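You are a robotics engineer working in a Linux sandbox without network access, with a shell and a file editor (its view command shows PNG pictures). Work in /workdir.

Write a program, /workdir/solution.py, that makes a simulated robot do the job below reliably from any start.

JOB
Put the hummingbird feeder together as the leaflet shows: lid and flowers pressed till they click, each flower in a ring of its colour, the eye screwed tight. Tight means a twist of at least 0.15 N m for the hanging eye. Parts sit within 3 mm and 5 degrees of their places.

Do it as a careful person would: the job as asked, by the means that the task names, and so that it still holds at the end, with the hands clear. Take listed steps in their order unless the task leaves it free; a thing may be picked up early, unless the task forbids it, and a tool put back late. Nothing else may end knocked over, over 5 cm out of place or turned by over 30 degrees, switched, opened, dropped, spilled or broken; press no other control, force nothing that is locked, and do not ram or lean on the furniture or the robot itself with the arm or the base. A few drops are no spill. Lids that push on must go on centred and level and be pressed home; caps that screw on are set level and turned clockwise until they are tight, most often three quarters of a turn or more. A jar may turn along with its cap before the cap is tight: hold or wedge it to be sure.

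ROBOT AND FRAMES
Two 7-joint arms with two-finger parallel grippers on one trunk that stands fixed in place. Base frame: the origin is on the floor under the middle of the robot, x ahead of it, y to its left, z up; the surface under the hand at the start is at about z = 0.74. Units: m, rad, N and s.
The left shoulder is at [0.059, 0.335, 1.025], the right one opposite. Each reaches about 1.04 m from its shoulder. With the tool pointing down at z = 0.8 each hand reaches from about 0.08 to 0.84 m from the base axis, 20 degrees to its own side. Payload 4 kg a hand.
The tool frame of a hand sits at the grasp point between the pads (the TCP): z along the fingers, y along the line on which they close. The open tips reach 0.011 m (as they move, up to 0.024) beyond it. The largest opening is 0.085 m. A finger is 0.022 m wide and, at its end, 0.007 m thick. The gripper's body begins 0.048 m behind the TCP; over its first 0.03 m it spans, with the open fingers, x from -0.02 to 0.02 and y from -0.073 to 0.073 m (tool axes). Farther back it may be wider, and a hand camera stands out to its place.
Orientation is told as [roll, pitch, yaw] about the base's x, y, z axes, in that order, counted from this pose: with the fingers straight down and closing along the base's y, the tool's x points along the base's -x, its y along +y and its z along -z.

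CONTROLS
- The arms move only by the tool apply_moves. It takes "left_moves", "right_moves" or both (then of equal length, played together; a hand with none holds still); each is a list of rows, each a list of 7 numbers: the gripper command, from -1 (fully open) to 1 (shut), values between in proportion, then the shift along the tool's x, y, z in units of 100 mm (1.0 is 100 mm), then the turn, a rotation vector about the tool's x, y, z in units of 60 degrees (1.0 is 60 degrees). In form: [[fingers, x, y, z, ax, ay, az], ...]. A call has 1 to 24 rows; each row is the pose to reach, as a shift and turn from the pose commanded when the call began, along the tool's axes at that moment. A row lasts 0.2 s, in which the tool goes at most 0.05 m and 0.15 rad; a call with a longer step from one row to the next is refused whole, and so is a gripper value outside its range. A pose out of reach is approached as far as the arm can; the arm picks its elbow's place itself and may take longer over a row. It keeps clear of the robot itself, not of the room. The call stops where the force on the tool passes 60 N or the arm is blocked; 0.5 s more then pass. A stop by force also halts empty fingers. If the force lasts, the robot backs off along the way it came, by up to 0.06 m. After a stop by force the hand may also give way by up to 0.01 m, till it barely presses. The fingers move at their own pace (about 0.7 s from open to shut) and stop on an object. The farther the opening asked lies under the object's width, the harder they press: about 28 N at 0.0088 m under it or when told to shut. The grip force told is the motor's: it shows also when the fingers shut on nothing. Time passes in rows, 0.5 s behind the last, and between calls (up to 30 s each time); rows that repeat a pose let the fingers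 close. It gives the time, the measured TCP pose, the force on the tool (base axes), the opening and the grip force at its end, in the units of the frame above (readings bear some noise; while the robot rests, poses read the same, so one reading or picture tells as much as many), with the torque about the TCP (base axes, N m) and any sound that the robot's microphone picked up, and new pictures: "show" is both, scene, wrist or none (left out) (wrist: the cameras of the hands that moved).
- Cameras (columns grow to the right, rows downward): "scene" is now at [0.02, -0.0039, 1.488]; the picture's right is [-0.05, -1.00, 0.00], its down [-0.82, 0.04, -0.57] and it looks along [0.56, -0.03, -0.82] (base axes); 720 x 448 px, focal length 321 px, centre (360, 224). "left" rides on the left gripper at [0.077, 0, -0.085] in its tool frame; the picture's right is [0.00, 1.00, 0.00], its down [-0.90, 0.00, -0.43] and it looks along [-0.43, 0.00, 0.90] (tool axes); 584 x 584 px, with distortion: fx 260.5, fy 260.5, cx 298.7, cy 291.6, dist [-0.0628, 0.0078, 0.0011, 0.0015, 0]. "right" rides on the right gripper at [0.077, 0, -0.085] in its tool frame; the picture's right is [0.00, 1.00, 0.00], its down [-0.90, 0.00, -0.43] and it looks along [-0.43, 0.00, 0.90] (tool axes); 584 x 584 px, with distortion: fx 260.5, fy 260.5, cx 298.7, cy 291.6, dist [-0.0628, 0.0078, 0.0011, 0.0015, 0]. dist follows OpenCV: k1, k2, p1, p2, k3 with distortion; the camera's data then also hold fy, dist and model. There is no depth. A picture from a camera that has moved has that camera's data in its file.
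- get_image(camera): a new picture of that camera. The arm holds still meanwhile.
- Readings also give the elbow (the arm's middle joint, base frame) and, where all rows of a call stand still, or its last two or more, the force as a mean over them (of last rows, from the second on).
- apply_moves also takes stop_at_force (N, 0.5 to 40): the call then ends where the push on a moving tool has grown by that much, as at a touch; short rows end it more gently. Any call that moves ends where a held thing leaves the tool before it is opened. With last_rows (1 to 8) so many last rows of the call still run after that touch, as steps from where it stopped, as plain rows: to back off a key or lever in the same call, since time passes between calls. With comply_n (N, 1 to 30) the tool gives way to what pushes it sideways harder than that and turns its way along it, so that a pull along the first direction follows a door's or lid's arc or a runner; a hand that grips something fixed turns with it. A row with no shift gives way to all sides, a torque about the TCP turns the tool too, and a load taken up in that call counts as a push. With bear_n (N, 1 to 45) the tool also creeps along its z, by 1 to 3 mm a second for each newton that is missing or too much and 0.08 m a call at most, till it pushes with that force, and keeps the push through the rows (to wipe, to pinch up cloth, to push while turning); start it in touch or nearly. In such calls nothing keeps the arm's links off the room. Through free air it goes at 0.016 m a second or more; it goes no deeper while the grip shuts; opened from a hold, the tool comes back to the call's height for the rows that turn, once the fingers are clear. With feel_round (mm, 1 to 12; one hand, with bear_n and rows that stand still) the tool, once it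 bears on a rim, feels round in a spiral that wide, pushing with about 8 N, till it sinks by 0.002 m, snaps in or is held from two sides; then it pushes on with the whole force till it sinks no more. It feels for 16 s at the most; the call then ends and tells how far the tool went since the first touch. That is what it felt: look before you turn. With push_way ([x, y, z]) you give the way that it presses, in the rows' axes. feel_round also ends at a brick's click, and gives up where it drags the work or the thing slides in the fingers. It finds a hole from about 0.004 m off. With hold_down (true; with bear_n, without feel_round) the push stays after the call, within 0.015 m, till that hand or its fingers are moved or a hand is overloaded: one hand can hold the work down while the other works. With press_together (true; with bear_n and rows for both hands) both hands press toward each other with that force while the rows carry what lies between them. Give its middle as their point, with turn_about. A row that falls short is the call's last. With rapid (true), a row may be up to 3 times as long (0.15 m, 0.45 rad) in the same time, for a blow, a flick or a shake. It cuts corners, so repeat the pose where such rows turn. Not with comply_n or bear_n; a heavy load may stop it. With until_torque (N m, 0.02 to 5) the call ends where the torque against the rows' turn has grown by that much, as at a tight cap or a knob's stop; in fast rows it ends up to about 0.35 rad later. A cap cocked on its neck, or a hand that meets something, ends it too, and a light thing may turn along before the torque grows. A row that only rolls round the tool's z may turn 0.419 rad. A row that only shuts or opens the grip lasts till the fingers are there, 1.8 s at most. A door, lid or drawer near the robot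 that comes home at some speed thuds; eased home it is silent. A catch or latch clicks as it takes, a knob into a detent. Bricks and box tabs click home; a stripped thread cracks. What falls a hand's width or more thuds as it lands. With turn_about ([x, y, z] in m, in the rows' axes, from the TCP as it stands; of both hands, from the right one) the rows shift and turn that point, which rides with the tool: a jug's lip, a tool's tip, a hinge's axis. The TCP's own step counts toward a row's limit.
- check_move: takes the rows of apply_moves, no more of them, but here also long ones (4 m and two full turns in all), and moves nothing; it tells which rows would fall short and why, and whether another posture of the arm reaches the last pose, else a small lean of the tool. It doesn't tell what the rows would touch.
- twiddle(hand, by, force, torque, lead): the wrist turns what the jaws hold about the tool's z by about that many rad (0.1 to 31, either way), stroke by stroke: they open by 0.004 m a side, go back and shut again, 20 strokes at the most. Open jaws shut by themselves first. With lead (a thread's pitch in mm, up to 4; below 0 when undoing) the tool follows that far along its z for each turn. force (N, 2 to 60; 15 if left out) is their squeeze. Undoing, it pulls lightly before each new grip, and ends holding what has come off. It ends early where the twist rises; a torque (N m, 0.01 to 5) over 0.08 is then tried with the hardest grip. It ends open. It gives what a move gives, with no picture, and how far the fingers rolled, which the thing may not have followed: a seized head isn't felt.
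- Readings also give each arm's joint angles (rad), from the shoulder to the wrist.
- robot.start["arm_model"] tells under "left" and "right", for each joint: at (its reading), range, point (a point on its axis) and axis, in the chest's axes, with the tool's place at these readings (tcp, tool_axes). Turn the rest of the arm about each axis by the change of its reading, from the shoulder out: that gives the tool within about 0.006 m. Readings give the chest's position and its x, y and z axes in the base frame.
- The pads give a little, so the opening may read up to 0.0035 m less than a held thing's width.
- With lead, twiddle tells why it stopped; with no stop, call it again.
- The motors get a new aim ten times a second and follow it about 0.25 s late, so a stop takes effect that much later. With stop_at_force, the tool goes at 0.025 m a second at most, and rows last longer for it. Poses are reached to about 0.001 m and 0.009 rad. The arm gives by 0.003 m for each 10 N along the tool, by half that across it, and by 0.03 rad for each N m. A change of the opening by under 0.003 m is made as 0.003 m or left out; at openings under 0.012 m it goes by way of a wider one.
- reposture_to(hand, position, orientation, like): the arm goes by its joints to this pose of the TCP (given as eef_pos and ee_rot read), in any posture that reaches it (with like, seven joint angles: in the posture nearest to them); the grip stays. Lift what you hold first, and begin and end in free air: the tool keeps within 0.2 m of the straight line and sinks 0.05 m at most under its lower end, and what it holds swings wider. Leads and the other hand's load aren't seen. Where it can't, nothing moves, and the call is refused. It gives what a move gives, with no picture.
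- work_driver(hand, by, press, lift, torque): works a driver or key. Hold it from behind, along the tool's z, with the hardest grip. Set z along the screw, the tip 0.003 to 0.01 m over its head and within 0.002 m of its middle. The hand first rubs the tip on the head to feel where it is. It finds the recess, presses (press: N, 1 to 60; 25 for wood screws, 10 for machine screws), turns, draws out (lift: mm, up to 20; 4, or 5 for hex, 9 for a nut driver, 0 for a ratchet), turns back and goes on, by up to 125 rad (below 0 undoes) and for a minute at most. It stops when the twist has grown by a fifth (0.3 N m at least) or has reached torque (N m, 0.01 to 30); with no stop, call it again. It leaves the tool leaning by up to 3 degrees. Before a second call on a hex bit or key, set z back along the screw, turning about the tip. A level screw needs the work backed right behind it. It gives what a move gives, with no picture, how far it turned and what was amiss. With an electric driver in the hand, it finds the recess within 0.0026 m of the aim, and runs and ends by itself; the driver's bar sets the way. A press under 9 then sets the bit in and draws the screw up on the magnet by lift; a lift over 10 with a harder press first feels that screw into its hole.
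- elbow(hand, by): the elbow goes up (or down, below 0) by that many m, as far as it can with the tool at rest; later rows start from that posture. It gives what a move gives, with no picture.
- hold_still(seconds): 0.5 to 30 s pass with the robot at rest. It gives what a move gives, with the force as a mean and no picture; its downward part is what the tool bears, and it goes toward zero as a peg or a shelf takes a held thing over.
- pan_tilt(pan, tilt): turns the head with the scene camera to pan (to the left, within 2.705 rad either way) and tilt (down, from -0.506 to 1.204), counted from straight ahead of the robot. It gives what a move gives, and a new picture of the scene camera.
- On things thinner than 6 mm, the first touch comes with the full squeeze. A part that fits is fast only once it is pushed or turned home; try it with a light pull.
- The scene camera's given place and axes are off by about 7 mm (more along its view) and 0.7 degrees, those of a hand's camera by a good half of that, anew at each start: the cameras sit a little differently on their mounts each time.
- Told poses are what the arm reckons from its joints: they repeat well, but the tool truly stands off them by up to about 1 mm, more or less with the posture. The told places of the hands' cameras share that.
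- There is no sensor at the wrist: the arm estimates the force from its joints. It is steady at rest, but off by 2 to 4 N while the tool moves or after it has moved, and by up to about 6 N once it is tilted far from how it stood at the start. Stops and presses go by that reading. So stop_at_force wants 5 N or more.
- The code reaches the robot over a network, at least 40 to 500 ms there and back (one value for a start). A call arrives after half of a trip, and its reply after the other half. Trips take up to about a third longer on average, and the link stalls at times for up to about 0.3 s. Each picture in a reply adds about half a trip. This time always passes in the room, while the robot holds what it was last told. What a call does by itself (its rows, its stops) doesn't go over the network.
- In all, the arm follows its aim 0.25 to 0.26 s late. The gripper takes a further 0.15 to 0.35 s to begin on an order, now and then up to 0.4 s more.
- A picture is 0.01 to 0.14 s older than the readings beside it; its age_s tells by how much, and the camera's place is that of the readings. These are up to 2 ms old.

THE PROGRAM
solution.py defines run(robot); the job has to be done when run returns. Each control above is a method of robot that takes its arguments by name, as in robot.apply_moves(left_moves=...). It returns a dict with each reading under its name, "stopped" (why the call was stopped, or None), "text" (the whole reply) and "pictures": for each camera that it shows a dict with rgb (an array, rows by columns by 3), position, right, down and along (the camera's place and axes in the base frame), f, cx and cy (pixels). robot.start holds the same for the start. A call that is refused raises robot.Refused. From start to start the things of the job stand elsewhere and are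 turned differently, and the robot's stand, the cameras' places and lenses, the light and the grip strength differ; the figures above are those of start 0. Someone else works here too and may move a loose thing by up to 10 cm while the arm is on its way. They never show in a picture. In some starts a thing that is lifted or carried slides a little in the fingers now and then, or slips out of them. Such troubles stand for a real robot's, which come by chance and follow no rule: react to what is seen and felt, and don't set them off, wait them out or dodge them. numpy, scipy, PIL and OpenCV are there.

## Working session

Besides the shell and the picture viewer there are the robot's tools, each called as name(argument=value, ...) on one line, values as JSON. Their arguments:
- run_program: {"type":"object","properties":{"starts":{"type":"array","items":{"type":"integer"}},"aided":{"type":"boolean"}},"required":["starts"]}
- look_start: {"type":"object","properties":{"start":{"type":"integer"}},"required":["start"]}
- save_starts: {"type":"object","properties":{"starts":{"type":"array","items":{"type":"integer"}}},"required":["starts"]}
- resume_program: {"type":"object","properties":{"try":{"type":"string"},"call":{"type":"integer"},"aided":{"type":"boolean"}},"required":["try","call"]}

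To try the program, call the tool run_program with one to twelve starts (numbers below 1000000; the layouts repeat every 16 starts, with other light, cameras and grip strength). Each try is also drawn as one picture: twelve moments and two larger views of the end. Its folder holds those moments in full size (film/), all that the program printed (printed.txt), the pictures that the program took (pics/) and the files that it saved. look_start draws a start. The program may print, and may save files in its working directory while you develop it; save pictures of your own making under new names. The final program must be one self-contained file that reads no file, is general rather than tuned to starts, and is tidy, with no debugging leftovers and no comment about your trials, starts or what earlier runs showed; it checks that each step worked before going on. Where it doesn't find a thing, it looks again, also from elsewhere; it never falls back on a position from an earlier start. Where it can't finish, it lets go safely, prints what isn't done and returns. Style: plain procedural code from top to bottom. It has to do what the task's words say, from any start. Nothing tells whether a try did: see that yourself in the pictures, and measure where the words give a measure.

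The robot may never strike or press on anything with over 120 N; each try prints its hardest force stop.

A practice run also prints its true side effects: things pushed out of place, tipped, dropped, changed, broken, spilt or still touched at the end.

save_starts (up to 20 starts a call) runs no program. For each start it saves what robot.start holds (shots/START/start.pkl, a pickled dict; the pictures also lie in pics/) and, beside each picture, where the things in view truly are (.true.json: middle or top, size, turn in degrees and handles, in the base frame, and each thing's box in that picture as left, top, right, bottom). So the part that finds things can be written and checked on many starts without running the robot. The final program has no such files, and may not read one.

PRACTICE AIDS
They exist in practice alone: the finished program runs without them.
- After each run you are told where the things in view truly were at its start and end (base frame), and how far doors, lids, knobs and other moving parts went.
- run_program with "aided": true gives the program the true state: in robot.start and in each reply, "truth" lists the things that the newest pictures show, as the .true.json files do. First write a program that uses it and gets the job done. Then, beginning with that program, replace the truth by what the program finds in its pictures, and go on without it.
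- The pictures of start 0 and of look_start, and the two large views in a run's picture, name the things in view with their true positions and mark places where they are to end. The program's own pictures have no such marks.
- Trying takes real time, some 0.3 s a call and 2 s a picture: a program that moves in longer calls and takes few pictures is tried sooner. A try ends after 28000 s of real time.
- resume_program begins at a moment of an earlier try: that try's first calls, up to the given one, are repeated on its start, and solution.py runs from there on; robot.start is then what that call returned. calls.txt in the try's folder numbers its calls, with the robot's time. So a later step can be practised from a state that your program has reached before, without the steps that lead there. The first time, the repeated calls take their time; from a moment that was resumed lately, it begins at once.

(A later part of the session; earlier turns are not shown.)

run_program(starts=[0,3,4,7,8,9,10,11,12,13,14,15], aided=true)

```text
start 0: the program ran to its end; ended at 1464 s after 655 calls; force stops 0; side effects: none; picture: runs/033_start0/film.png
truly, at the start (base frame, m): feeder dish middle [0.507, 0.003, 0.8], turned -112.0 degrees; perch ring middle [0.556, -0.292, 0.746], turned -13.0 degrees; spacer tube middle [0.72, 0.039, 0.757], turned -150.0 degrees; ant moat middle [0.758, -0.244, 0.752], turned 132.0 degrees; red feeder lid middle [0.423, 0.205, 0.752], turned -12.0 degrees; yellow feeder flower middle [0.707, -0.045, 0.752], turned -5.0 degrees; white feeder flower middle [0.62, 0.186, 0.752], turned -42.0 degrees; yellow feeder flower middle [0.652, -0.054, 0.752], turned 109.0 degrees; white feeder flower middle [0.57, 0.258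, 0.752], turned 76.0 degrees; yellow feeder flower middle [0.659, 0.313, 0.752], turned 57.0 degrees; white feeder flower middle [0.742, -0.16, 0.752], turned -108.0 degrees; hanging eye middle [0.501, -0.127, 0.749], turned -176.0 degrees; flower rack middle [0.71, 0.17, 0.748], turned -90.0 degrees; thumb nut middle [0.6, -0.5, 0.747], turned -90.0 degrees; leaflet middle [0.929, -0.04, 0.873], turned -90.0 degrees
truly, at the end (base frame, m): feeder dish middle [0.514, 0.002, 0.8], turned -111.0 degrees; perch ring middle [0.515, 0.002, 0.782], turned -119.0 degrees; ant moat middle [0.514, 0.002, 0.837], turned 133.0 degrees; red feeder lid middle [0.514, 0.002, 0.778], turned 121.0 degrees; yellow feeder flower middle [0.49, -0.042, 0.777], turned 56.0 degrees; white feeder flower middle [0.464, 0.001, 0.777], turned -42.0 degrees; yellow feeder flower middle [0.488, 0.045, 0.777], turned 95.0 degrees; white feeder flower middle [0.538, 0.046, 0.777], turned -72.0 degrees; yellow feeder flower middle [0.564, 0.003, 0.777], turned 57.0 degrees; white feeder flower middle [0.54, -0.041, 0.777], turned 26.0 degrees; hanging eye middle [0.514, 0.002, 0.873], turned 130.0 degrees; lamp crown middle [0.5, -0.525, 0.776], turned -90.0 degrees
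2.0
  width 0.0555
  held moat at [0.407 0.029 0.903] tilt 0 turn -0 | err [-0.4 -0.8 -0.2] true tilt 0 yaw 132.0 moved [-0.5 -0.7  0. ]
  aim right b-15 l38 lid at [ 0.513 -0.     0.778] tilt 0 turn -0 | err [ 0.4 -0.4  0. ] true tilt 0 yaw 120.0
    #503 1105.3 apply r p [0.5064, 0.0029, 0.8787] F [0.5, 0.1, -2.2] w 0.0555 28.0 {'stop_at_force': 7} stopped in row 7 (right hand): FORCE 
    #504 1107.7 apply r p [0.5061, 0.0029, 0.8552] F [0.2, -0.1, -1.8] w 0.0555 27.4 {'stop_at_force': 7} stopped in row 8 (right hand): FORCE 
  lower above 0.1
  on feeder moat at [0.512 0.001 0.838] tilt 0 turn 0 | err [-2.   0.   1.3] true tilt 0 yaw 132.0 111111
The moat is in place.
== #514 t=1132 eye
     match eye 0.882 tilt 108 z 0.7400
  examine True eye at [ 0.501 -0.128  0.75 ] tilt 108 turn -175 | err [-0.4 -1.3  1. ] true tilt 108 yaw -176.0
  pick right b-85 l0
  again eye at [ 0.5   -0.128  0.75 ] tilt 108 turn -175 | err [-0.6 -1.2  1. ] true tilt 108 yaw -176.0
  width 0.026
  held eye at [0.436 0.001 0.895] tilt 0 turn 180 | err [-1.1  0.1 -2.4] true tilt 0 yaw 180.0 moved [0. 0. 0.]
  aim left b0 l0 lid at [0.512 0.001 0.778] tilt 0 turn -0 | err [-0.9  0.8  0. ] true tilt 0 yaw 120.0
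    #557 1228.9 apply l p [0.5124, 0.0005, 0.903] F [-2.2, 0.0, 2.2] w 0.0059 26.4 {'stop_at_force': 7} stopped in row 5 (left hand): FORCE 
  lower above -1.6
    #564 1245.5 apply r p [0.5438, -0.0533, 0.8132] F [2.1, -1.1, 1.2] w 0.0 18.0 {'stop_at_force': 7} stopped in row 7 (right hand): FORCE 
    #636 1419.3 apply l p [0.5119, 0.0007, 0.8962] F [-0.6, 0.2, 0.3] w 0.0056 26.9 {'until_torque': 0.35} stopped in row 5 (left hand): the torque grew by the amount asked 
     roll 3.14 stroke 12 [0.5119 0.0007 0.8962] [-0.6, 0.2, 0.3] [-0.07, -0.11, -0.21] 0.0056 True
    #638 1423.5 apply l p [0.513, 0.0012, 0.8961] F [0.5, -0.7, 1.9] w 0.0121 15.2 {'until_torque': 0.35} stopped in row 7 (left hand): the torque grew by the amount asked 
     roll 0.70 stroke 12 [0.513  0.0012 0.8961] [0.5, -0.7, 1.9] [-0.07, -0.13, 0.32] 0.0121 True
  on feeder eye at [0.512 0.003 0.873] tilt 0 turn 126 | err [-2.1  1.4  0.5] true tilt 0 yaw 130.0 111111
The eye is in place.
The feeder is complete.
FINAL [('dis', 0, 800, 0), ('per', 1, 782, 0, 0), ('spa', 0, 807, 0), ('moa', 0, 837, 0), ('lid', 0, 778, 0), ('yel', 50, 777, 0), ('yel', 50, 777, 0), ('yel', 50, 777, 0), ('whi', 50, 777, 0), ('whi', 50, 777, 0), ('whi', 50, 777, 0), ('eye', 0, 873, 0)]
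cpu 59.615665534 clock 1463.8 calls 655

start 3: the program ran to its end; ended at 1040 s after 517 calls; force stops 0; side effects: none; picture: runs/033_start3/film.png
truly, at the start (base frame, m): feeder dish middle [0.508, 0.119, 0.8], turned -80.0 degrees; perch ring middle [0.463, -0.171, 0.746], turned 65.0 degrees; spacer tube middle [0.68, 0.153, 0.757], turned 29.0 degrees; ant moat middle [0.671, -0.199, 0.752], turned 154.0 degrees; red feeder lid middle [0.408, 0.312, 0.752], turned -16.0 degrees; yellow feeder flower middle [0.682, 0.008, 0.752], turned -43.0 degrees; white feeder flower middle [0.796, 0.271, 0.752], turned -105.0 degrees; yellow feeder flower middle [0.627, 0.281, 0.752], turned -79.0 degrees; white feeder flower middle [0.707, 0.105, 0.752], turned -168.0 degrees; yellow feeder flower middle [0.627, 0.137, 0.752], turned 81.0 degrees; white feeder flower middle [0.636, 0.088, 0.752], turned -150.0 degrees; hanging eye middle [0.73, -0.283, 0.749], turned 154.0 degrees; flower rack middle [0.71, 0.27, 0.748], turned -90.0 degrees
truly, at the end (base frame, m): feeder dish middle [0.508, 0.12, 0.8], turned -79.0 degrees; perch ring middle [0.508, 0.119, 0.782], turned -169.0 degrees; spacer tube middle [0.68, 0.153, 0.757], turned 29.0 degrees; ant moat middle [0.671, -0.199, 0.752], turned 154.0 degrees; red feeder lid middle [0.508, 0.12, 0.778], turned -44.0 degrees; yellow feeder flower middle [0.544, 0.085, 0.777], turned 92.0 degrees; white feeder flower middle [0.557, 0.133, 0.777], turned 106.0 degrees; yellow feeder flower middle [0.521, 0.168, 0.777], turned 147.0 degrees; white feeder flower middle [0.473, 0.155, 0.777], turned 152.0 degrees; yellow feeder flower middle [0.46, 0.106, 0.777], turned -174.0 degrees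; white feeder flower middle [0.496, 0.071, 0.777], turned -89.0 degrees; hanging eye middle [0.73, -0.283, 0.749], turned 154.0 degrees; lamp crown middle [0.5, -0.425, 0.776], turned -90.0 degrees; lamp tank middle [0.55, -0.62, 0.831], turned -90.0 degrees
erch
  examine True perch at [ 0.463 -0.17   0.747] tilt 0 turn 96 | err [-0.1  0.8  1. ] true tilt 0 yaw 65.0
  pick left b-84 l38
  again perch at [ 0.462 -0.17   0.747] tilt 0 turn 96 | err [-1.2  0.6  1. ] true tilt 0 yaw 65.0
  width 0.0389
  held perch at [0.432 0.042 0.9  ] tilt 0 turn -134 | err [-2.5 -0.9  1.7] true tilt 0 yaw -165.0 moved [-1.6 -1.2 -0. ]
  aim left b45 l38 lid at [0.507 0.12  0.778] tilt 0 turn -44 | err [-1.1  0.1  0. ] true tilt 0 yaw -44.0
    #415 816.3 apply l p [0.5015, 0.1136, 0.8041] F [-0.9, -1.0, 1.2] w 0.0389 26.5 {'stop_at_force': 7} stopped in row 6 (left hand): FORCE 
  lower above 0.8
  on feeder perch at [0.506 0.12  0.777] tilt 0 turn 101 | err [-1.8  0.5 -4.7] true tilt 0 yaw -169.0 111111
Trouble: the perch doesn't sit right.
== #424 t=835 perch
  survey  [('perch', 0.1, -0.36), ('eye', 0.73, -0.28), ('moat', 0.67, -0.2), ('spacer', 0.68, 0.16)]
  on feeder perch at [0.507 0.119 0.777] tilt 0 turn 101 | err [-1.5  0.4 -5.1] true tilt 0 yaw -169.0 111111
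  pick left b41 l38
  again perch at [0.506 0.119 0.777] tilt 0 turn 101 | err [-1.9  0.4 -5.1] true tilt 0 yaw -169.0
    #466 927.8 apply l p [0.4997, 0.1121, 0.8043] F [-0.3, -1.1, 2.2] w 0.0559 0.4 {'stop_at_force': 7} stopped in row 9 (left hand): FORCE 
    #467 929.0 apply l p [0.4996, 0.1121, 0.8043] F [-0.9, -1.5, 2.0] w 0.0559 0.6 {'stop_at_force': 7} stopped in row 3 (left hand): FORCE 
Trouble: the left hand met something beside the perch.
== #468 t=930 perch
  survey  [('perch', 0.1, -0.36), ('eye', 0.73, -0.28), ('moat', 0.67, -0.2), ('spacer', 0.68, 0.16)]
  on feeder perch at [0.506 0.119 0.777] tilt 0 turn 101 | err [-1.5  0.4 -4.9] true tilt 0 yaw -169.0 111111
  pick left b41 l20
  again perch at [0.505 0.118 0.777] tilt 0 turn 101 | err [-2.9 -0.7 -4.9] true tilt 0 yaw -169.0
    #512 1028.3 apply l p [0.5015, 0.1153, 0.804] F [-0.6, 0.3, 2.8] w 0.0559 0.6 {'stop_at_force': 7} stopped in row 10 (left hand): FORCE 
    #513 1029.5 apply l p [0.5016, 0.1149, 0.804] F [-0.5, -0.5, 2.2] w 0.0559 0.2 {'stop_at_force': 7} stopped in row 3 (left hand): FORCE 
Trouble: the left hand met something beside the perch.
Not done: perch, spacer, moat, eye.
FINAL [('dis', 0, 800, 0), ('per', 1, 782, 0, -5), ('spa', 175, 757, 0), ('moa', 358, 752, 0), ('lid', 0, 778, 0), ('yel', 50, 777, 0), ('yel', 50, 777, 0), ('yel', 50, 777, 0), ('whi', 51, 777, 0), ('whi', 49, 777, 0), ('whi', 50, 777, 0), ('eye', 460, 749, 108)]
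cpu 55.073274676 clock 1040.3 calls 517

start 4: the program ran to its end; ended at 1512 s after 642 calls; force stops 0; side effects: none; picture: runs/033_start4/film.png
truly, at the start (base frame, m): feeder dish middle [0.5, -0.03, 0.8], turned 115.0 degrees; perch ring middle [0.56, -0.287, 0.746], turned 174.0 degrees; spacer tube middle [0.773, -0.4, 0.757], turned -82.0 degrees; ant moat middle [0.763, -0.17, 0.752], turned 51.0 degrees; red feeder lid middle [0.408, 0.244, 0.752], turned -110.0 degrees; yellow feeder flower middle [0.798, 0.193, 0.752], turned 21.0 degrees; white feeder flower middle [0.635, 0.057, 0.752], turned -21.0 degrees; yellow feeder flower middle [0.718, -0.027, 0.752], turned -91.0 degrees; white feeder flower middle [0.778, -0.076, 0.752], turned -56.0 degrees; yellow feeder flower middle [0.699, 0.353, 0.752], turned -40.0 degrees; white feeder flower middle [0.599, 0.253, 0.752], turned -163.0 degrees; hanging eye middle [0.683, -0.096, 0.749], turned 91.0 degrees; flower rack middle [0.71, 0.17, 0.748], turned -90.0 degrees; lamp crown middle [0.5, -0.525, 0.776], turned -90.0 degrees; thumb nut middle [0.6, -0.5, 0.747], turned -90.0 degrees
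truly, at the end (base frame, m): feeder dish middle [0.513, -0.033, 0.8], turned 100.0 degrees; perch ring middle [0.513, -0.034, 0.782], turned -120.0 degrees; ant moat middle [0.513, -0.034, 0.837], turned 36.0 degrees; red feeder lid middle [0.513, -0.033, 0.778], turned 0.0 degrees; yellow feeder flower middle [0.563, -0.034, 0.777], turned -144.0 degrees; white feeder flower middle [0.539, 0.01, 0.777], turned -140.0 degrees; yellow feeder flower middle [0.489, 0.01, 0.777], turned -122.0 degrees; white feeder flower middle [0.538, -0.077, 0.777], turned 64.0 degrees; yellow feeder flower middle [0.488, -0.077, 0.777], turned -146.0 degrees; white feeder flower middle [0.463, -0.033, 0.777], turned 152.0 degrees; hanging eye middle [0.513, -0.033, 0.873], turned -43.0 degrees; lamp crown middle [0.5, -0.525, 0.776], turned -90.0 degrees
 w 0.0561 22.3 {'stop_at_force': 7} stopped in row 10 (right hand): FORCE 
  lower above -0.1
  on feeder moat at [ 0.503 -0.032  0.839] tilt 0 turn 0 | err [-0.1 -0.7  1.7] true tilt 0 yaw 51.0 111111
The moat is in place.
== #497 t=1137 eye
     match eye 0.902 tilt 108 z 0.7400
  examine True eye at [ 0.683 -0.097  0.75 ] tilt 108 turn 91 | err [-0.2 -0.5  1. ] true tilt 108 yaw 91.0
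  pick right b-178 l0
  again eye at [ 0.683 -0.096  0.75 ] tilt 108 turn 91 | err [ 0.2 -0.2  1. ] true tilt 108 yaw 91.0
  width 0.0258
     CARRY FAILED left False [0.4505 0.0488 1.0031] [ 0.4277 -0.0509  0.92  ] b-179 l0 b15 l0 [-0.496, 0.899, -0.618, 2.04, -1.311, 1.082, -1.958]
  held eye at [ 0.429 -0.051  0.894] tilt 0 turn 15 | err [ 0.7 -1.   0.2] true tilt 0 yaw 15.0 moved [0. 0. 0.]
  aim left b15 l0 lid at [ 0.501 -0.031  0.778] tilt 0 turn 16 | err [-0.6 -0.4  0. ] true tilt 0 yaw 15.0
    #538 1242.5 apply l p [0.5021, -0.0312, 0.9058] F [2.3, 1.2, 1.3] w 0.0054 21.9 {'stop_at_force': 7} stopped in row 5 (left hand): FORCE 
  lower above 1.2
    #545 1258.8 apply r p [0.485, -0.0914, 0.8124] F [-0.5, 0.5, 2.7] w 0.0 12.7 {'stop_at_force': 7} stopped in row 7 (right hand): FORCE 
    #547 1278.5 apply l p [0.5027, -0.0312, 0.9066] F [2.9, 6.7, 7.0] w 0.0061 21.9 {'bear_n': 8, 'feel_round': 4}  {'the left tool went since the first touch': [0.0005, 0.0001, 0.0008]}
    #548 1280.0 apply l p [0.5031, -0.0302, 0.906] F [0.7, 3.8, 1.5] w 0.0054 22.0 {'stop_at_force': 7} stopped in row 3 (left hand): FORCE 
    #619 1456.1 apply l p [0.5053, -0.0303, 0.8999] F [4.2, 1.6, 0.9] w 0.0061 21.7 {'until_torque': 0.35} stopped in row 7 (left hand): the torque grew by the amount asked 
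     roll 3.14 stroke 12 [ 0.5053 -0.0303  0.8999] [4.2, 1.6, 0.9] [0.0, 0.23, 0.09] 0.0061 True
    #621 1460.8 apply l p [0.507, -0.0316, 0.9003] F [4.8, -0.2, 0.6] w 0.0122 15.2 {'until_torque': 0.35} stopped in row 10 (left hand): the torque grew by the amount asked 
     roll 0.70 stroke 12 [ 0.507  -0.0316  0.9003] [4.8, -0.2, 0.6] [-0.05, 0.48, 0.33] 0.0122 True
  on feeder eye at [ 0.514 -0.035  0.873] tilt 0 turn 139 | err [ 1.5 -1.7  0.1] true tilt 0 yaw -43.0 111111
The eye is in place.
The feeder is complete.
FINAL [('dis', 0, 800, 0), ('per', 1, 782, 0, 0), ('moa', 1, 837, 0), ('lid', 0, 778, 0), ('yel', 50, 777, 0), ('yel', 49, 777, 0), ('yel', 51, 777, 0), ('whi', 50, 777, 0), ('whi', 51, 777, 0), ('whi', 50, 777, 0), ('eye', 0, 873, 0)]
cpu 51.625533959 clock 1512.2 calls 640

start 7: the program ran to its end; ended at 1365 s after 665 calls; force stops 0; side effects: none; picture: runs/033_start7/film.png
truly, at the start (base frame, m): feeder dish middle [0.555, -0.04, 0.8], turned -90.0 degrees; perch ring middle [0.382, -0.26, 0.746], turned 113.0 degrees; spacer tube middle [0.755, -0.145, 0.757], turned 150.0 degrees; ant moat middle [0.695, 0.037, 0.752], turned -13.0 degrees; red feeder lid middle [0.376, 0.124, 0.752], turned 2.0 degrees; yellow feeder flower middle [0.781, 0.058, 0.752], turned -83.0 degrees; white feeder flower middle [0.677, -0.056, 0.752], turned 116.0 degrees; yellow feeder flower middle [0.52, 0.115, 0.752], turned -107.0 degrees; white feeder flower middle [0.593, 0.095, 0.752], turned 87.0 degrees; yellow feeder flower middle [0.696, 0.277, 0.752], turned 16.0 degrees; white feeder flower middle [0.704, -0.122, 0.752], turned -179.0 degrees; hanging eye middle [0.731, -0.251, 0.749], turned -167.0 degrees; flower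 rack middle [0.71, 0.17, 0.748], turned -90.0 degrees
truly, at the end (base frame, m): feeder dish middle [0.567, -0.04, 0.8], turned -94.0 degrees; perch ring middle [0.568, -0.04, 0.782], turned 26.0 degrees; ant moat middle [0.567, -0.041, 0.837], turned -47.0 degrees; red feeder lid middle [0.567, -0.04, 0.778], turned 146.0 degrees; yellow feeder flower middle [0.564, -0.09, 0.777], turned -9.0 degrees; white feeder flower middle [0.522, -0.062, 0.777], turned 127.0 degrees; yellow feeder flower middle [0.526, -0.012, 0.777], turned -123.0 degrees; white feeder flower middle [0.57, 0.01, 0.777], turned -5.0 degrees; yellow feeder flower middle [0.612, -0.018, 0.777], turned -138.0 degrees; white feeder flower middle [0.609, -0.068, 0.777], turned -16.0 degrees; hanging eye middle [0.567, -0.04, 0.873], turned 128.0 degrees; lamp crown middle [0.5, -0.525, 0.776], turned -90.0 degrees
op_at_force': 7} stopped in row 8 (left hand): FORCE 
  lower above 1.2
  on feeder moat at [ 0.563 -0.04   0.838] tilt 0 turn 0 | err [-1.2  1.7  0.6] true tilt 0 yaw -45.0 111111
The moat is in place.
== #518 t=1040 eye
     match eye 0.870 tilt 108 z 0.7400
  examine True eye at [ 0.731 -0.25   0.75 ] tilt 108 turn -165 | err [-0.  1.  1.] true tilt 108 yaw -167.0
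  pick right b-75 l0
  again eye at [ 0.729 -0.25   0.75 ] tilt 108 turn -165 | err [-1.7  1.   1. ] true tilt 108 yaw -167.0
  width 0.026
  held eye at [ 0.488 -0.059  0.895] tilt 0 turn -166 | err [-2.2 -0.   0.7] true tilt 1 yaw -166.0 moved [-0. -0.  0.]
  aim left b13 l0 lid at [ 0.562 -0.042  0.778] tilt 0 turn 28 | err [-0.5  0.2  0. ] true tilt 0 yaw 148.0
    #559 1117.4 apply l p [0.5623, -0.0416, 0.9091] F [0.0, 0.0, 1.3] w 0.006 42.5 {'stop_at_force': 7} stopped in row 4 (left hand): FORCE 
    #560 1118.7 apply l p [0.5626, -0.0418, 0.9061] F [-1.4, 0.5, 1.5] w 0.006 42.8 {'stop_at_force': 7} stopped in row 3 (left hand): FORCE 
  lower above 1.5
    #567 1133.4 apply r p [0.5617, -0.1046, 0.8119] F [-1.3, -1.3, 4.3] w 0.0 33.6 {'stop_at_force': 7} stopped in row 7 (right hand): FORCE 
    #569 1152.9 apply l p [0.5628, -0.0421, 0.9077] F [0.2, 3.6, 5.0] w 0.006 42.9 {'bear_n': 8, 'feel_round': 4}  {'the left tool went since the first touch': [0.0005, 0.0, 0.0016]}
    #570 1154.2 apply l p [0.5627, -0.0414, 0.9072] F [-0.3, 0.4, 0.7] w 0.006 42.8 {'stop_at_force': 7} stopped in row 3 (left hand): FORCE 
    #641 1313.7 apply l p [0.5636, -0.0398, 0.8996] F [0.5, -0.3, 0.1] w 0.006 42.9 {'until_torque': 0.35} stopped in row 7 (left hand): the torque grew by the amount asked 
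     roll 3.14 stroke 12 [ 0.5636 -0.0398  0.8996] [0.5, -0.3, 0.1] [0.33, 0.0, 0.09] 0.006 True
    #643 1317.7 apply l p [0.566, -0.04, 0.9001] F [4.1, 0.7, -0.4] w 0.0069 25.0 {'until_torque': 0.35} stopped in row 9 (left hand): the torque grew by the amount asked 
     roll 0.70 stroke 12 [ 0.566  -0.04    0.9001] [4.1, 0.7, -0.4] [-0.28, -0.1, 0.78] 0.0069 True
  on feeder eye at [ 0.566 -0.038  0.871] tilt 0 turn 127 | err [-1.2  2.  -2.5] true tilt 0 yaw 128.0 111111
The eye is in place.
The feeder is complete.
FINAL [('dis', 0, 800, 0), ('per', 1, 782, 0, 0), ('spa', 0, 807, 0), ('moa', 1, 837, 0), ('lid', 0, 778, 0), ('yel', 50, 777, 0), ('yel', 50, 777, 0), ('yel', 50, 777, 0), ('whi', 50, 777, 0), ('whi', 50, 777, 0), ('whi', 50, 777, 0), ('eye', 0, 873, 0)]
cpu 57.770330793 clock 1364.9 calls 662

start 8: the program ran to its end; ended at 1417 s after 696 calls; force stops 0; side effects: none; picture: runs/033_start8/film.png
truly, at the start (base frame, m): feeder dish middle [0.529, -0.051, 0.8], turned -92.0 degrees; perch ring middle [0.525, -0.3, 0.746], turned -97.0 degrees; spacer tube middle [0.721, -0.264, 0.757], turned 94.0 degrees; ant moat middle [0.704, -0.375, 0.752], turned 118.0 degrees; red feeder lid middle [0.434, 0.133, 0.752], turned 167.0 degrees; yellow feeder flower middle [0.731, 0.312, 0.752], turned -4.0 degrees; white feeder flower middle [0.688, -0.038, 0.752], turned -165.0 degrees; yellow feeder flower middle [0.815, 0.213, 0.752], turned 110.0 degrees; white feeder flower middle [0.767, -0.136, 0.752], turned 163.0 degrees; yellow feeder flower middle [0.686, 0.051, 0.752], turned 60.0 degrees; white feeder flower middle [0.61, 0.224, 0.752], turned -26.0 degrees; hanging eye middle [0.699, -0.16, 0.749], turned -105.0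 degrees; flower rack middle [0.71, 0.17, 0.748], turned -90.0 degrees; lamp crown middle [0.5, -0.525, 0.776], turned -90.0 degrees; thumb nut middle [0.6, -0.5, 0.747], turned -90.0 degrees
truly, at the end (base frame, m): feeder dish middle [0.531, -0.053, 0.8], turned -89.0 degrees; perch ring middle [0.531, -0.052, 0.782], turned 167.0 degrees; ant moat middle [0.53, -0.052, 0.837], turned 136.0 degrees; red feeder lid middle [0.531, -0.053, 0.778], turned -72.0 degrees; yellow feeder flower middle [0.546, -0.1, 0.777], turned -80.0 degrees; white feeder flower middle [0.515, -0.005, 0.777], turned 106.0 degrees; yellow feeder flower middle [0.564, -0.016, 0.777], turned -22.0 degrees; white feeder flower middle [0.497, -0.09, 0.777], turned -133.0 degrees; yellow feeder flower middle [0.482, -0.042, 0.777], turned -2.0 degrees; white feeder flower middle [0.579, -0.063, 0.777], turned -39.0 degrees; hanging eye middle [0.531, -0.053, 0.873], turned 140.0 degrees; lamp crown middle [0.5, -0.525, 0.776], turned -90.0 degrees
0
  examine True eye at [ 0.699 -0.161  0.75 ] tilt 108 turn -104 | err [ 0.5 -0.7  1. ] true tilt 108 yaw -105.0
  pick right b-14 l17
  again eye at [ 0.7   -0.161  0.75 ] tilt 108 turn -104 | err [ 1.4 -1.2  1. ] true tilt 108 yaw -105.0
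  width 0.026
  held eye at [ 0.456 -0.054  0.895] tilt 0 turn 180 | err [ 0.6 -0.4 -1.9] true tilt 0 yaw 179.0 moved [ 0.  0. -0.]
  aim left b0 l0 lid at [ 0.532 -0.057  0.778] tilt 0 turn 44 | err [-0.7 -1.6  0. ] true tilt 0 yaw -76.0
    #585 1158.4 apply l p [0.5325, -0.0568, 0.9065] F [0.0, 0.1, 0.8] w 0.0059 27.9 {'stop_at_force': 7} stopped in row 5 (left hand): FORCE 
  lower above 1.9
    #592 1173.0 apply r p [0.5475, -0.1174, 0.8122] F [0.4, -0.6, 3.0] w 0.0 19.3 {'stop_at_force': 7} stopped in row 7 (right hand): FORCE 
    #594 1192.1 apply l p [0.5293, -0.0538, 0.9034] F [1.8, 2.0, 7.3] w 0.0059 28.5 {'bear_n': 8, 'feel_round': 4}  {'the left tool went since the first touch': [-0.0029, 0.0033, -0.0031]}
    #595 1193.4 apply l p [0.5298, -0.0541, 0.9035] F [-0.1, -1.2, -0.3] w 0.0059 27.8 {'stop_at_force': 7} stopped in row 3 (left hand): FORCE 
    #596 1199.5 apply l p [0.5295, -0.0528, 0.9028] F [-1.0, -0.4, 0.2] w 0.0059 27.7 {'until_torque': 0.35} stopped in row 13 (left hand): the torque grew by the amount asked 
     roll 3.14 stroke 0 [ 0.5295 -0.0528  0.9028] [-1.0, -0.4, 0.2] [0.12, -0.15, 0.11] 0.0059 True
     roll 0.70 stroke 0 [ 0.5297 -0.0532  0.9031] [-0.2, -0.3, 1.1] [-0.05, 0.24, -0.24] 0.0112 False
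    #674 1367.1 apply l p [0.5284, -0.055, 0.8961] F [-1.6, -0.2, -0.9] w 0.0059 28.1 {'until_torque': 0.35} stopped in row 6 (left hand): the torque grew by the amount asked 
     roll 3.14 stroke 12 [ 0.5284 -0.055   0.8961] [-1.6, -0.2, -0.9] [-0.3, 0.2, -0.53] 0.0059 True
    #676 1371.3 apply l p [0.5315, -0.0546, 0.8957] F [0.3, -4.0, -0.6] w 0.0136 14.1 {'until_torque': 0.35} stopped in row 11 (left hand): the torque grew by the amount asked 
     roll 0.70 stroke 12 [ 0.5315 -0.0546  0.8957] [0.3, -4.0, -0.6] [0.17, 0.06, 0.28] 0.0136 True
  on feeder eye at [ 0.53  -0.053  0.871] tilt 0 turn 138 | err [-0.9  0.  -1.8] true tilt 0 yaw 140.0 111111
The eye is in place.
The feeder is complete.
FINAL [('dis', 0, 800, 0), ('per', 1, 782, 0, -1), ('spa', 0, 807, 0), ('moa', 1, 837, 0), ('lid', 0, 778, 0), ('yel', 49, 777, 0), ('yel', 50, 777, 0), ('yel', 50, 777, 0), ('whi', 51, 777, 0), ('whi', 50, 777, 0), ('whi', 49, 777, 0), ('eye', 0, 873, 0)]
cpu 57.516857737 clock 1417.3 calls 695

start 9: the program ran to its end; ended at 1649 s after 765 calls; force stops 0; side effects: none; picture: runs/033_start9/film.png
truly, at the start (base frame, m): feeder dish middle [0.591, -0.061, 0.8], turned 12.0 degrees; perch ring middle [0.505, -0.298, 0.746], turned -61.0 degrees; spacer tube middle [0.671, -0.202, 0.757], turned -151.0 degrees; ant moat middle [0.766, -0.002, 0.752], turned 168.0 degrees; red feeder lid middle [0.417, 0.259, 0.752], turned -92.0 degrees; yellow feeder flower middle [0.465, -0.063, 0.752], turned -86.0 degrees; white feeder flower middle [0.591, 0.147, 0.752], turned 13.0 degrees; yellow feeder flower middle [0.782, -0.156, 0.752], turned 6.0 degrees; white feeder flower middle [0.631, 0.327, 0.752], turned 46.0 degrees; yellow feeder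 flower middle [0.526, 0.118, 0.752], turned -162.0 degrees; white feeder flower middle [0.759, 0.302, 0.752], turned -84.0 degrees; hanging eye middle [0.762, -0.322, 0.749], turned 106.0 degrees; flower rack middle [0.71, 0.17, 0.748], turned -90.0 degrees; thumb nut middle [0.6, -0.5, 0.747], turned -90.0 degrees; lamp crown middle [0.5, -0.525, 0.776], turned -90.0 degrees
truly, at the end (base frame, m): feeder dish middle [0.601, -0.061, 0.8], turned 11.0 degrees; perch ring middle [0.602, -0.061, 0.782], turned 13.0 degrees; ant moat middle [0.601, -0.062, 0.837], turned 151.0 degrees; red feeder lid middle [0.601, -0.061, 0.778], turned 134.0 degrees; yellow feeder flower middle [0.567, -0.025, 0.777], turned -88.0 degrees; white feeder flower middle [0.552, -0.073, 0.777], turned -19.0 degrees; yellow feeder flower middle [0.65, -0.049, 0.777], turned -70.0 degrees; white feeder flower middle [0.615, -0.013, 0.777], turned -78.0 degrees; yellow feeder flower middle [0.587, -0.109, 0.777], turned -73.0 degrees; white feeder flower middle [0.636, -0.097, 0.777], turned -152.0 degrees; hanging eye middle [0.601, -0.061, 0.873], turned 139.0 degrees; lamp crown middle [0.5, -0.525, 0.776], turned -90.0 degrees
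 11 (right hand): FORCE 
  lower above -0.0
  on feeder moat at [ 0.599 -0.064  0.838] tilt 0 turn 0 | err [ 0.4 -0.4  1.4] true tilt 0 yaw 154.0 111111
The moat is in place.
== #612 t=1314 eye
     match eye 0.907 tilt 108 z 0.7400
  examine True eye at [ 0.761 -0.322  0.75 ] tilt 108 turn 106 | err [-1.5 -0.1  1. ] true tilt 108 yaw 106.0
  pick right b-163 l-17
  again eye at [ 0.761 -0.322  0.75 ] tilt 108 turn 106 | err [-0.5 -0.2  1. ] true tilt 108 yaw 106.0
  width 0.0261
  held eye at [ 0.525 -0.085  0.895] tilt 0 turn -164 | err [ 0.4  0.7 -0.6] true tilt 1 yaw -164.0 moved [-0. -0.  0.]
  aim left b15 l0 lid at [ 0.597 -0.064  0.778] tilt 0 turn 16 | err [-1.7  0.3  0. ] true tilt 0 yaw 136.0
    #652 1390.7 apply l p [0.5968, -0.0632, 0.9087] F [-0.3, 0.1, -0.7] w 0.0059 31.1 {'stop_at_force': 7} stopped in row 4 (left hand): FORCE 
    #653 1392.0 apply l p [0.5973, -0.0634, 0.9088] F [-1.0, -0.4, -0.4] w 0.0059 31.0 {'stop_at_force': 7} stopped in row 3 (left hand): FORCE 
  lower above 4.2
    #658 1404.5 apply r p [0.582, -0.1246, 0.813] F [1.2, -4.0, 1.8] w 0.0 22.2 {'stop_at_force': 7} stopped in row 7 (right hand): FORCE 
    #660 1423.8 apply l p [0.5966, -0.0609, 0.9067] F [5.7, -0.5, 6.2] w 0.0059 31.0 {'bear_n': 8, 'feel_round': 4}  {'the left tool went since the first touch': [-0.0004, 0.0025, -0.0018]}
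    #661 1425.3 apply l p [0.5985, -0.0603, 0.9062] F [1.8, -0.4, -0.8] w 0.0059 30.9 {'stop_at_force': 7} stopped in row 4 (left hand): FORCE 
    #740 1596.3 apply l p [0.5979, -0.0604, 0.8993] F [-0.9, 0.1, -0.5] w 0.0059 30.7 {'until_torque': 0.35} stopped in row 6 (left hand): the torque grew by the amount asked 
     roll 3.14 stroke 12 [ 0.5979 -0.0604  0.8993] [-0.9, 0.1, -0.5] [-0.01, -0.11, -0.14] 0.0059 True
    #742 1600.3 apply l p [0.599, -0.0606, 0.8995] F [2.2, -1.9, -1.6] w 0.0121 18.1 {'until_torque': 0.35} stopped in row 10 (left hand): the torque grew by the amount asked 
     roll 0.70 stroke 12 [ 0.599  -0.0606  0.8995] [2.2, -1.9, -1.6] [0.04, 0.15, 0.52] 0.0121 True
  on feeder eye at [ 0.601 -0.061  0.872] tilt 0 turn 136 | err [-0.1  0.3 -1.1] true tilt 0 yaw 139.0 111111
The eye is in place.
The feeder is complete.
FINAL [('dis', 0, 800, 0), ('per', 1, 782, 0, -1), ('spa', 0, 807, 0), ('moa', 1, 837, 0), ('lid', 0, 778, 0), ('yel', 50, 777, 0), ('yel', 50, 777, 0), ('yel', 50, 777, 0), ('whi', 50, 777, 0), ('whi', 50, 777, 0), ('whi', 50, 777, 0), ('eye', 0, 873, 0)]
cpu 66.938151486 clock 1648.5 calls 761

start 10: the program ran to its end; ended at 1499 s after 672 calls; force stops 0; side effects: none; picture: runs/033_start10/film.png
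truly, at the start (base frame, m): feeder dish middle [0.488, -0.07, 0.8], turned 111.0 degrees; perch ring middle [0.558, -0.321, 0.746], turned -93.0 degrees; spacer tube middle [0.724, -0.014, 0.757], turned 152.0 degrees; ant moat middle [0.752, -0.22, 0.752], turned 50.0 degrees; red feeder lid middle [0.495, 0.254, 0.752], turned -42.0 degrees; yellow feeder flower middle [0.599, 0.074, 0.752], turned -148.0 degrees; white feeder flower middle [0.7, 0.334, 0.752], turned -91.0 degrees; yellow feeder flower middle [0.7, -0.078, 0.752], turned 164.0 degrees; white feeder flower middle [0.676, 0.0, 0.752], turned -2.0 degrees; yellow feeder flower middle [0.71, 0.063, 0.752], turned 104.0 degrees; white feeder flower middle [0.723, -0.145, 0.752], turned -108.0 degrees; hanging eye middle [0.726, -0.319, 0.749], turned 139.0 degrees; flower rack middle [0.71, 0.17, 0.748], turned -90.0 degrees; lamp crown middle [0.5, -0.525, 0.776], turned -90.0 degrees; thumb nut middle [0.6, -0.5, 0.747], turned -90.0 degrees; thumb nut middle [0.6, -0.57, 0.747], turned -90.0 degrees
truly, at the end (base frame, m): feeder dish middle [0.51, -0.071, 0.8], turned 93.0 degrees; perch ring middle [0.51, -0.072, 0.782], turned -94.0 degrees; ant moat middle [0.51, -0.071, 0.837], turned 17.0 degrees; red feeder lid middle [0.51, -0.071, 0.778], turned 27.0 degrees; yellow feeder flower middle [0.468, -0.044, 0.777], turned -167.0 degrees; white feeder flower middle [0.551, -0.099, 0.777], turned -125.0 degrees; yellow feeder flower middle [0.507, -0.121, 0.777], turned -93.0 degrees; white feeder flower middle [0.513, -0.021, 0.777], turned -125.0 degrees; yellow feeder flower middle [0.554, -0.049, 0.777], turned -49.0 degrees; white feeder flower middle [0.465, -0.094, 0.777], turned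 -66.0 degrees; hanging eye middle [0.51, -0.071, 0.873], turned 175.0 degrees; lamp crown middle [0.5, -0.525, 0.776], turned -90.0 degrees
 yaw 50.0
  pick right b-15 l38
  again moat at [ 0.751 -0.22   0.752] tilt 0 turn 0 | err [-0.8 -0.4  0. ] true tilt 0 yaw 50.0
  width 0.056
  held moat at [ 0.398 -0.021  0.902] tilt 0 turn -15 | err [-0.2 -1.   0.6] true tilt 0 yaw 36.0 moved [-0.  -0.6  0. ]
  aim right b-29 l38 lid at [ 0.492 -0.075  0.778] tilt 0 turn 45 | err [-0.4 -0.7  0. ] true tilt 0 yaw 45.0
    #503 1102.4 apply r p [0.485, -0.0696, 0.8551] F [1.3, -2.4, 0.4] w 0.056 32.0 {'stop_at_force': 7} stopped in row 11 (right hand): FORCE 
  lower above 0.3
  on feeder moat at [ 0.492 -0.074  0.837] tilt 0 turn 0 | err [ 0.5  0.  -0.4] true tilt 0 yaw 36.0 111111
The moat is in place.
== #512 t=1123 eye
     match eye 0.898 tilt 108 z 0.7400
  examine True eye at [ 0.724 -0.321  0.75 ] tilt 108 turn 137 | err [-2.  -1.9  1. ] true tilt 108 yaw 139.0
  pick right b-132 l0
  again eye at [ 0.723 -0.321  0.75 ] tilt 108 turn 137 | err [-2.7 -2.2  1. ] true tilt 108 yaw 139.0
  width 0.026
  held eye at [ 0.454 -0.141  0.895] tilt 0 turn -120 | err [-0.5 -0.1 -3.3] true tilt 0 yaw -120.0 moved [0. 0. 0.]
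  aim left b60 l0 lid at [ 0.492 -0.075  0.778] tilt 0 turn 45 | err [-0.4 -1.2  0. ] true tilt 0 yaw 45.0
    #553 1209.6 apply l p [0.4914, -0.0749, 0.9045] F [0.1, 0.7, -1.0] w 0.006 30.9 {'stop_at_force': 7} stopped in row 5 (left hand): FORCE 
  lower above -0.1
    #558 1222.7 apply r p [0.508, -0.1363, 0.8119] F [0.1, 0.4, -0.1] w 0.0 21.9 {'stop_at_force': 7} stopped in row 7 (right hand): FORCE 
    #650 1444.3 apply l p [0.4937, -0.0734, 0.8984] F [0.0, 2.8, 0.9] w 0.006 31.2 {'until_torque': 0.35} stopped in row 8 (left hand): the torque grew by the amount asked 
     roll 3.14 stroke 14 [ 0.4937 -0.0734  0.8984] [0.0, 2.8, 0.9] [-0.16, -0.01, -0.03] 0.006 True
    #652 1449.9 apply l p [0.4961, -0.0735, 0.8993] F [-2.2, 0.1, -1.1] w 0.0124 13.6 {'until_torque': 0.35} stopped in row 14 (left hand): the torque grew by the amount asked 
     roll 0.70 stroke 14 [ 0.4961 -0.0735  0.8993] [-2.2, 0.1, -1.1] [-0.04, -0.46, 0.28] 0.0124 True
  on feeder eye at [ 0.51  -0.071  0.87 ] tilt 0 turn -6 | err [-0.1  0.2 -3.4] true tilt 0 yaw 175.0 111111
The eye is in place.
The feeder is complete.
FINAL [('dis', 0, 800, 0), ('per', 1, 782, 0, -1), ('spa', 0, 807, 0), ('moa', 0, 837, 0), ('lid', 0, 778, 0), ('yel', 50, 777, 0), ('yel', 50, 777, 0), ('yel', 49, 777, 0), ('whi', 50, 777, 0), ('whi', 50, 777, 0), ('whi', 51, 777, 0), ('eye', 0, 873, 0)]
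cpu 58.867399705 clock 1499.1 calls 671

start 11: the program ran to its end; ended at 1427 s after 688 calls; force stops 0; side effects: none; picture: runs/033_start11/film.png
truly, at the start (base frame, m): feeder dish middle [0.438, -0.022, 0.8], turned -72.0 degrees; perch ring middle [0.489, -0.25, 0.746], turned 99.0 degrees; spacer tube middle [0.613, -0.049, 0.757], turned 5.0 degrees; ant moat middle [0.747, -0.043, 0.752], turned 101.0 degrees; red feeder lid middle [0.506, 0.19, 0.752], turned 179.0 degrees; yellow feeder flower middle [0.678, 0.372, 0.752], turned 70.0 degrees; white feeder flower middle [0.575, 0.346, 0.752], turned -176.0 degrees; yellow feeder flower middle [0.617, 0.0, 0.752], turned -55.0 degrees; white feeder flower middle [0.802, 0.231, 0.752], turned -22.0 degrees; yellow feeder flower middle [0.688, 0.058, 0.752], turned 65.0 degrees; white feeder flower middle [0.677, -0.001, 0.752], turned 152.0 degrees; hanging eye middle [0.763, -0.218, 0.749], turned 105.0 degrees; flower rack middle [0.71, 0.17, 0.748], turned -90.0 degrees; thumb nut middle [0.6, -0.5, 0.747], turned -90.0 degrees; lamp crown middle [0.5, -0.525, 0.776], turned -90.0 degrees
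truly, at the end (base frame, m): feeder dish middle [0.444, -0.019, 0.8], turned -77.0 degrees; perch ring middle [0.443, -0.019, 0.782], turned 160.0 degrees; spacer tube middle [0.444, -0.018, 0.807], turned 120.0 degrees; ant moat middle [0.443, -0.018, 0.837], turned -144.0 degrees; red feeder lid middle [0.444, -0.019, 0.778], turned 160.0 degrees; yellow feeder flower middle [0.397, -0.002, 0.777], turned 50.0 degrees; white feeder flower middle [0.435, 0.03, 0.777], turned 28.0 degrees; yellow feeder flower middle [0.452, -0.068, 0.777], turned 65.0 degrees; white feeder flower middle [0.491, -0.036, 0.777], turned 152.0 degrees; yellow feeder flower middle [0.482, 0.013, 0.777], turned -74.0 degrees; white feeder flower middle [0.406, -0.051, 0.777], turned -168.0 degrees; hanging eye middle [0.444, -0.019, 0.873], turned 142.0 degrees; lamp crown middle [0.5, -0.525, 0.776], turned -90.0 degrees
dth 0.0261
  held eye at [ 0.367 -0.044  0.895] tilt 0 turn -165 | err [-0.5 -0.8 -0.4] true tilt 0 yaw -165.0 moved [-0.  0.  0.]
  aim left b15 l0 lid at [ 0.441 -0.023  0.778] tilt 0 turn 45 | err [ 0.7 -0.   0. ] true tilt 0 yaw 165.0
    #580 1173.5 apply l p [0.441, -0.0235, 0.9083] F [-1.8, 2.1, -0.2] w 0.0061 40.7 {'stop_at_force': 7} stopped in row 4 (left hand): FORCE 
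    #581 1174.7 apply l p [0.4409, -0.0235, 0.9083] F [-2.3, 0.9, 0.1] w 0.0061 40.9 {'stop_at_force': 7} stopped in row 3 (left hand): FORCE 
  lower above 3.7
    #586 1187.2 apply r p [0.4575, -0.0829, 0.8126] F [-1.0, -1.9, -0.3] w 0.0 31.8 {'stop_at_force': 7} stopped in row 7 (right hand): FORCE 
    #588 1206.4 apply l p [0.4387, -0.02, 0.9053] F [-6.0, 4.0, 9.1] w 0.0061 40.6 {'bear_n': 8, 'feel_round': 4}  {'the left tool went since the first touch': [-0.0021, 0.0032, -0.003]}
    #589 1207.7 apply l p [0.4388, -0.0199, 0.9053] F [-4.1, 0.7, -1.2] w 0.0061 40.7 {'stop_at_force': 7} stopped in row 3 (left hand): FORCE 
    #595 1223.1 apply l p [0.439, -0.019, 0.9051] F [-1.4, 1.1, -1.8] w 0.0055 40.4 {'until_torque': 0.35} stopped in row 9 (left hand): the torque grew by the amount asked 
     roll 3.14 stroke 1 [ 0.439  -0.019   0.9051] [-1.4, 1.1, -1.8] [-0.3, -0.23, -0.12] 0.0055 True
     roll 0.70 stroke 1 [ 0.4387 -0.02    0.9051] [0.8, 1.5, -1.1] [-0.24, 0.02, 0.07] 0.0113 False
     roll 0.75 stroke 1 [ 0.4384 -0.0202  0.9049] [-1.4, 1.2, -0.5] [-0.06, -0.07, 0.15] 0.0055 False
    #667 1375.1 apply l p [0.4395, -0.0198, 0.8986] F [-0.1, 0.5, -1.3] w 0.0055 40.5 {'until_torque': 0.35} stopped in row 7 (left hand): the torque grew by the amount asked 
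     roll 3.14 stroke 12 [ 0.4395 -0.0198  0.8986] [-0.1, 0.5, -1.3] [-0.09, -0.26, 0.05] 0.0055 True
    #669 1379.2 apply l p [0.4418, -0.0187, 0.8984] F [0.4, -0.8, -1.8] w 0.0125 18.0 {'until_torque': 0.35} stopped in row 9 (left hand): the torque grew by the amount asked 
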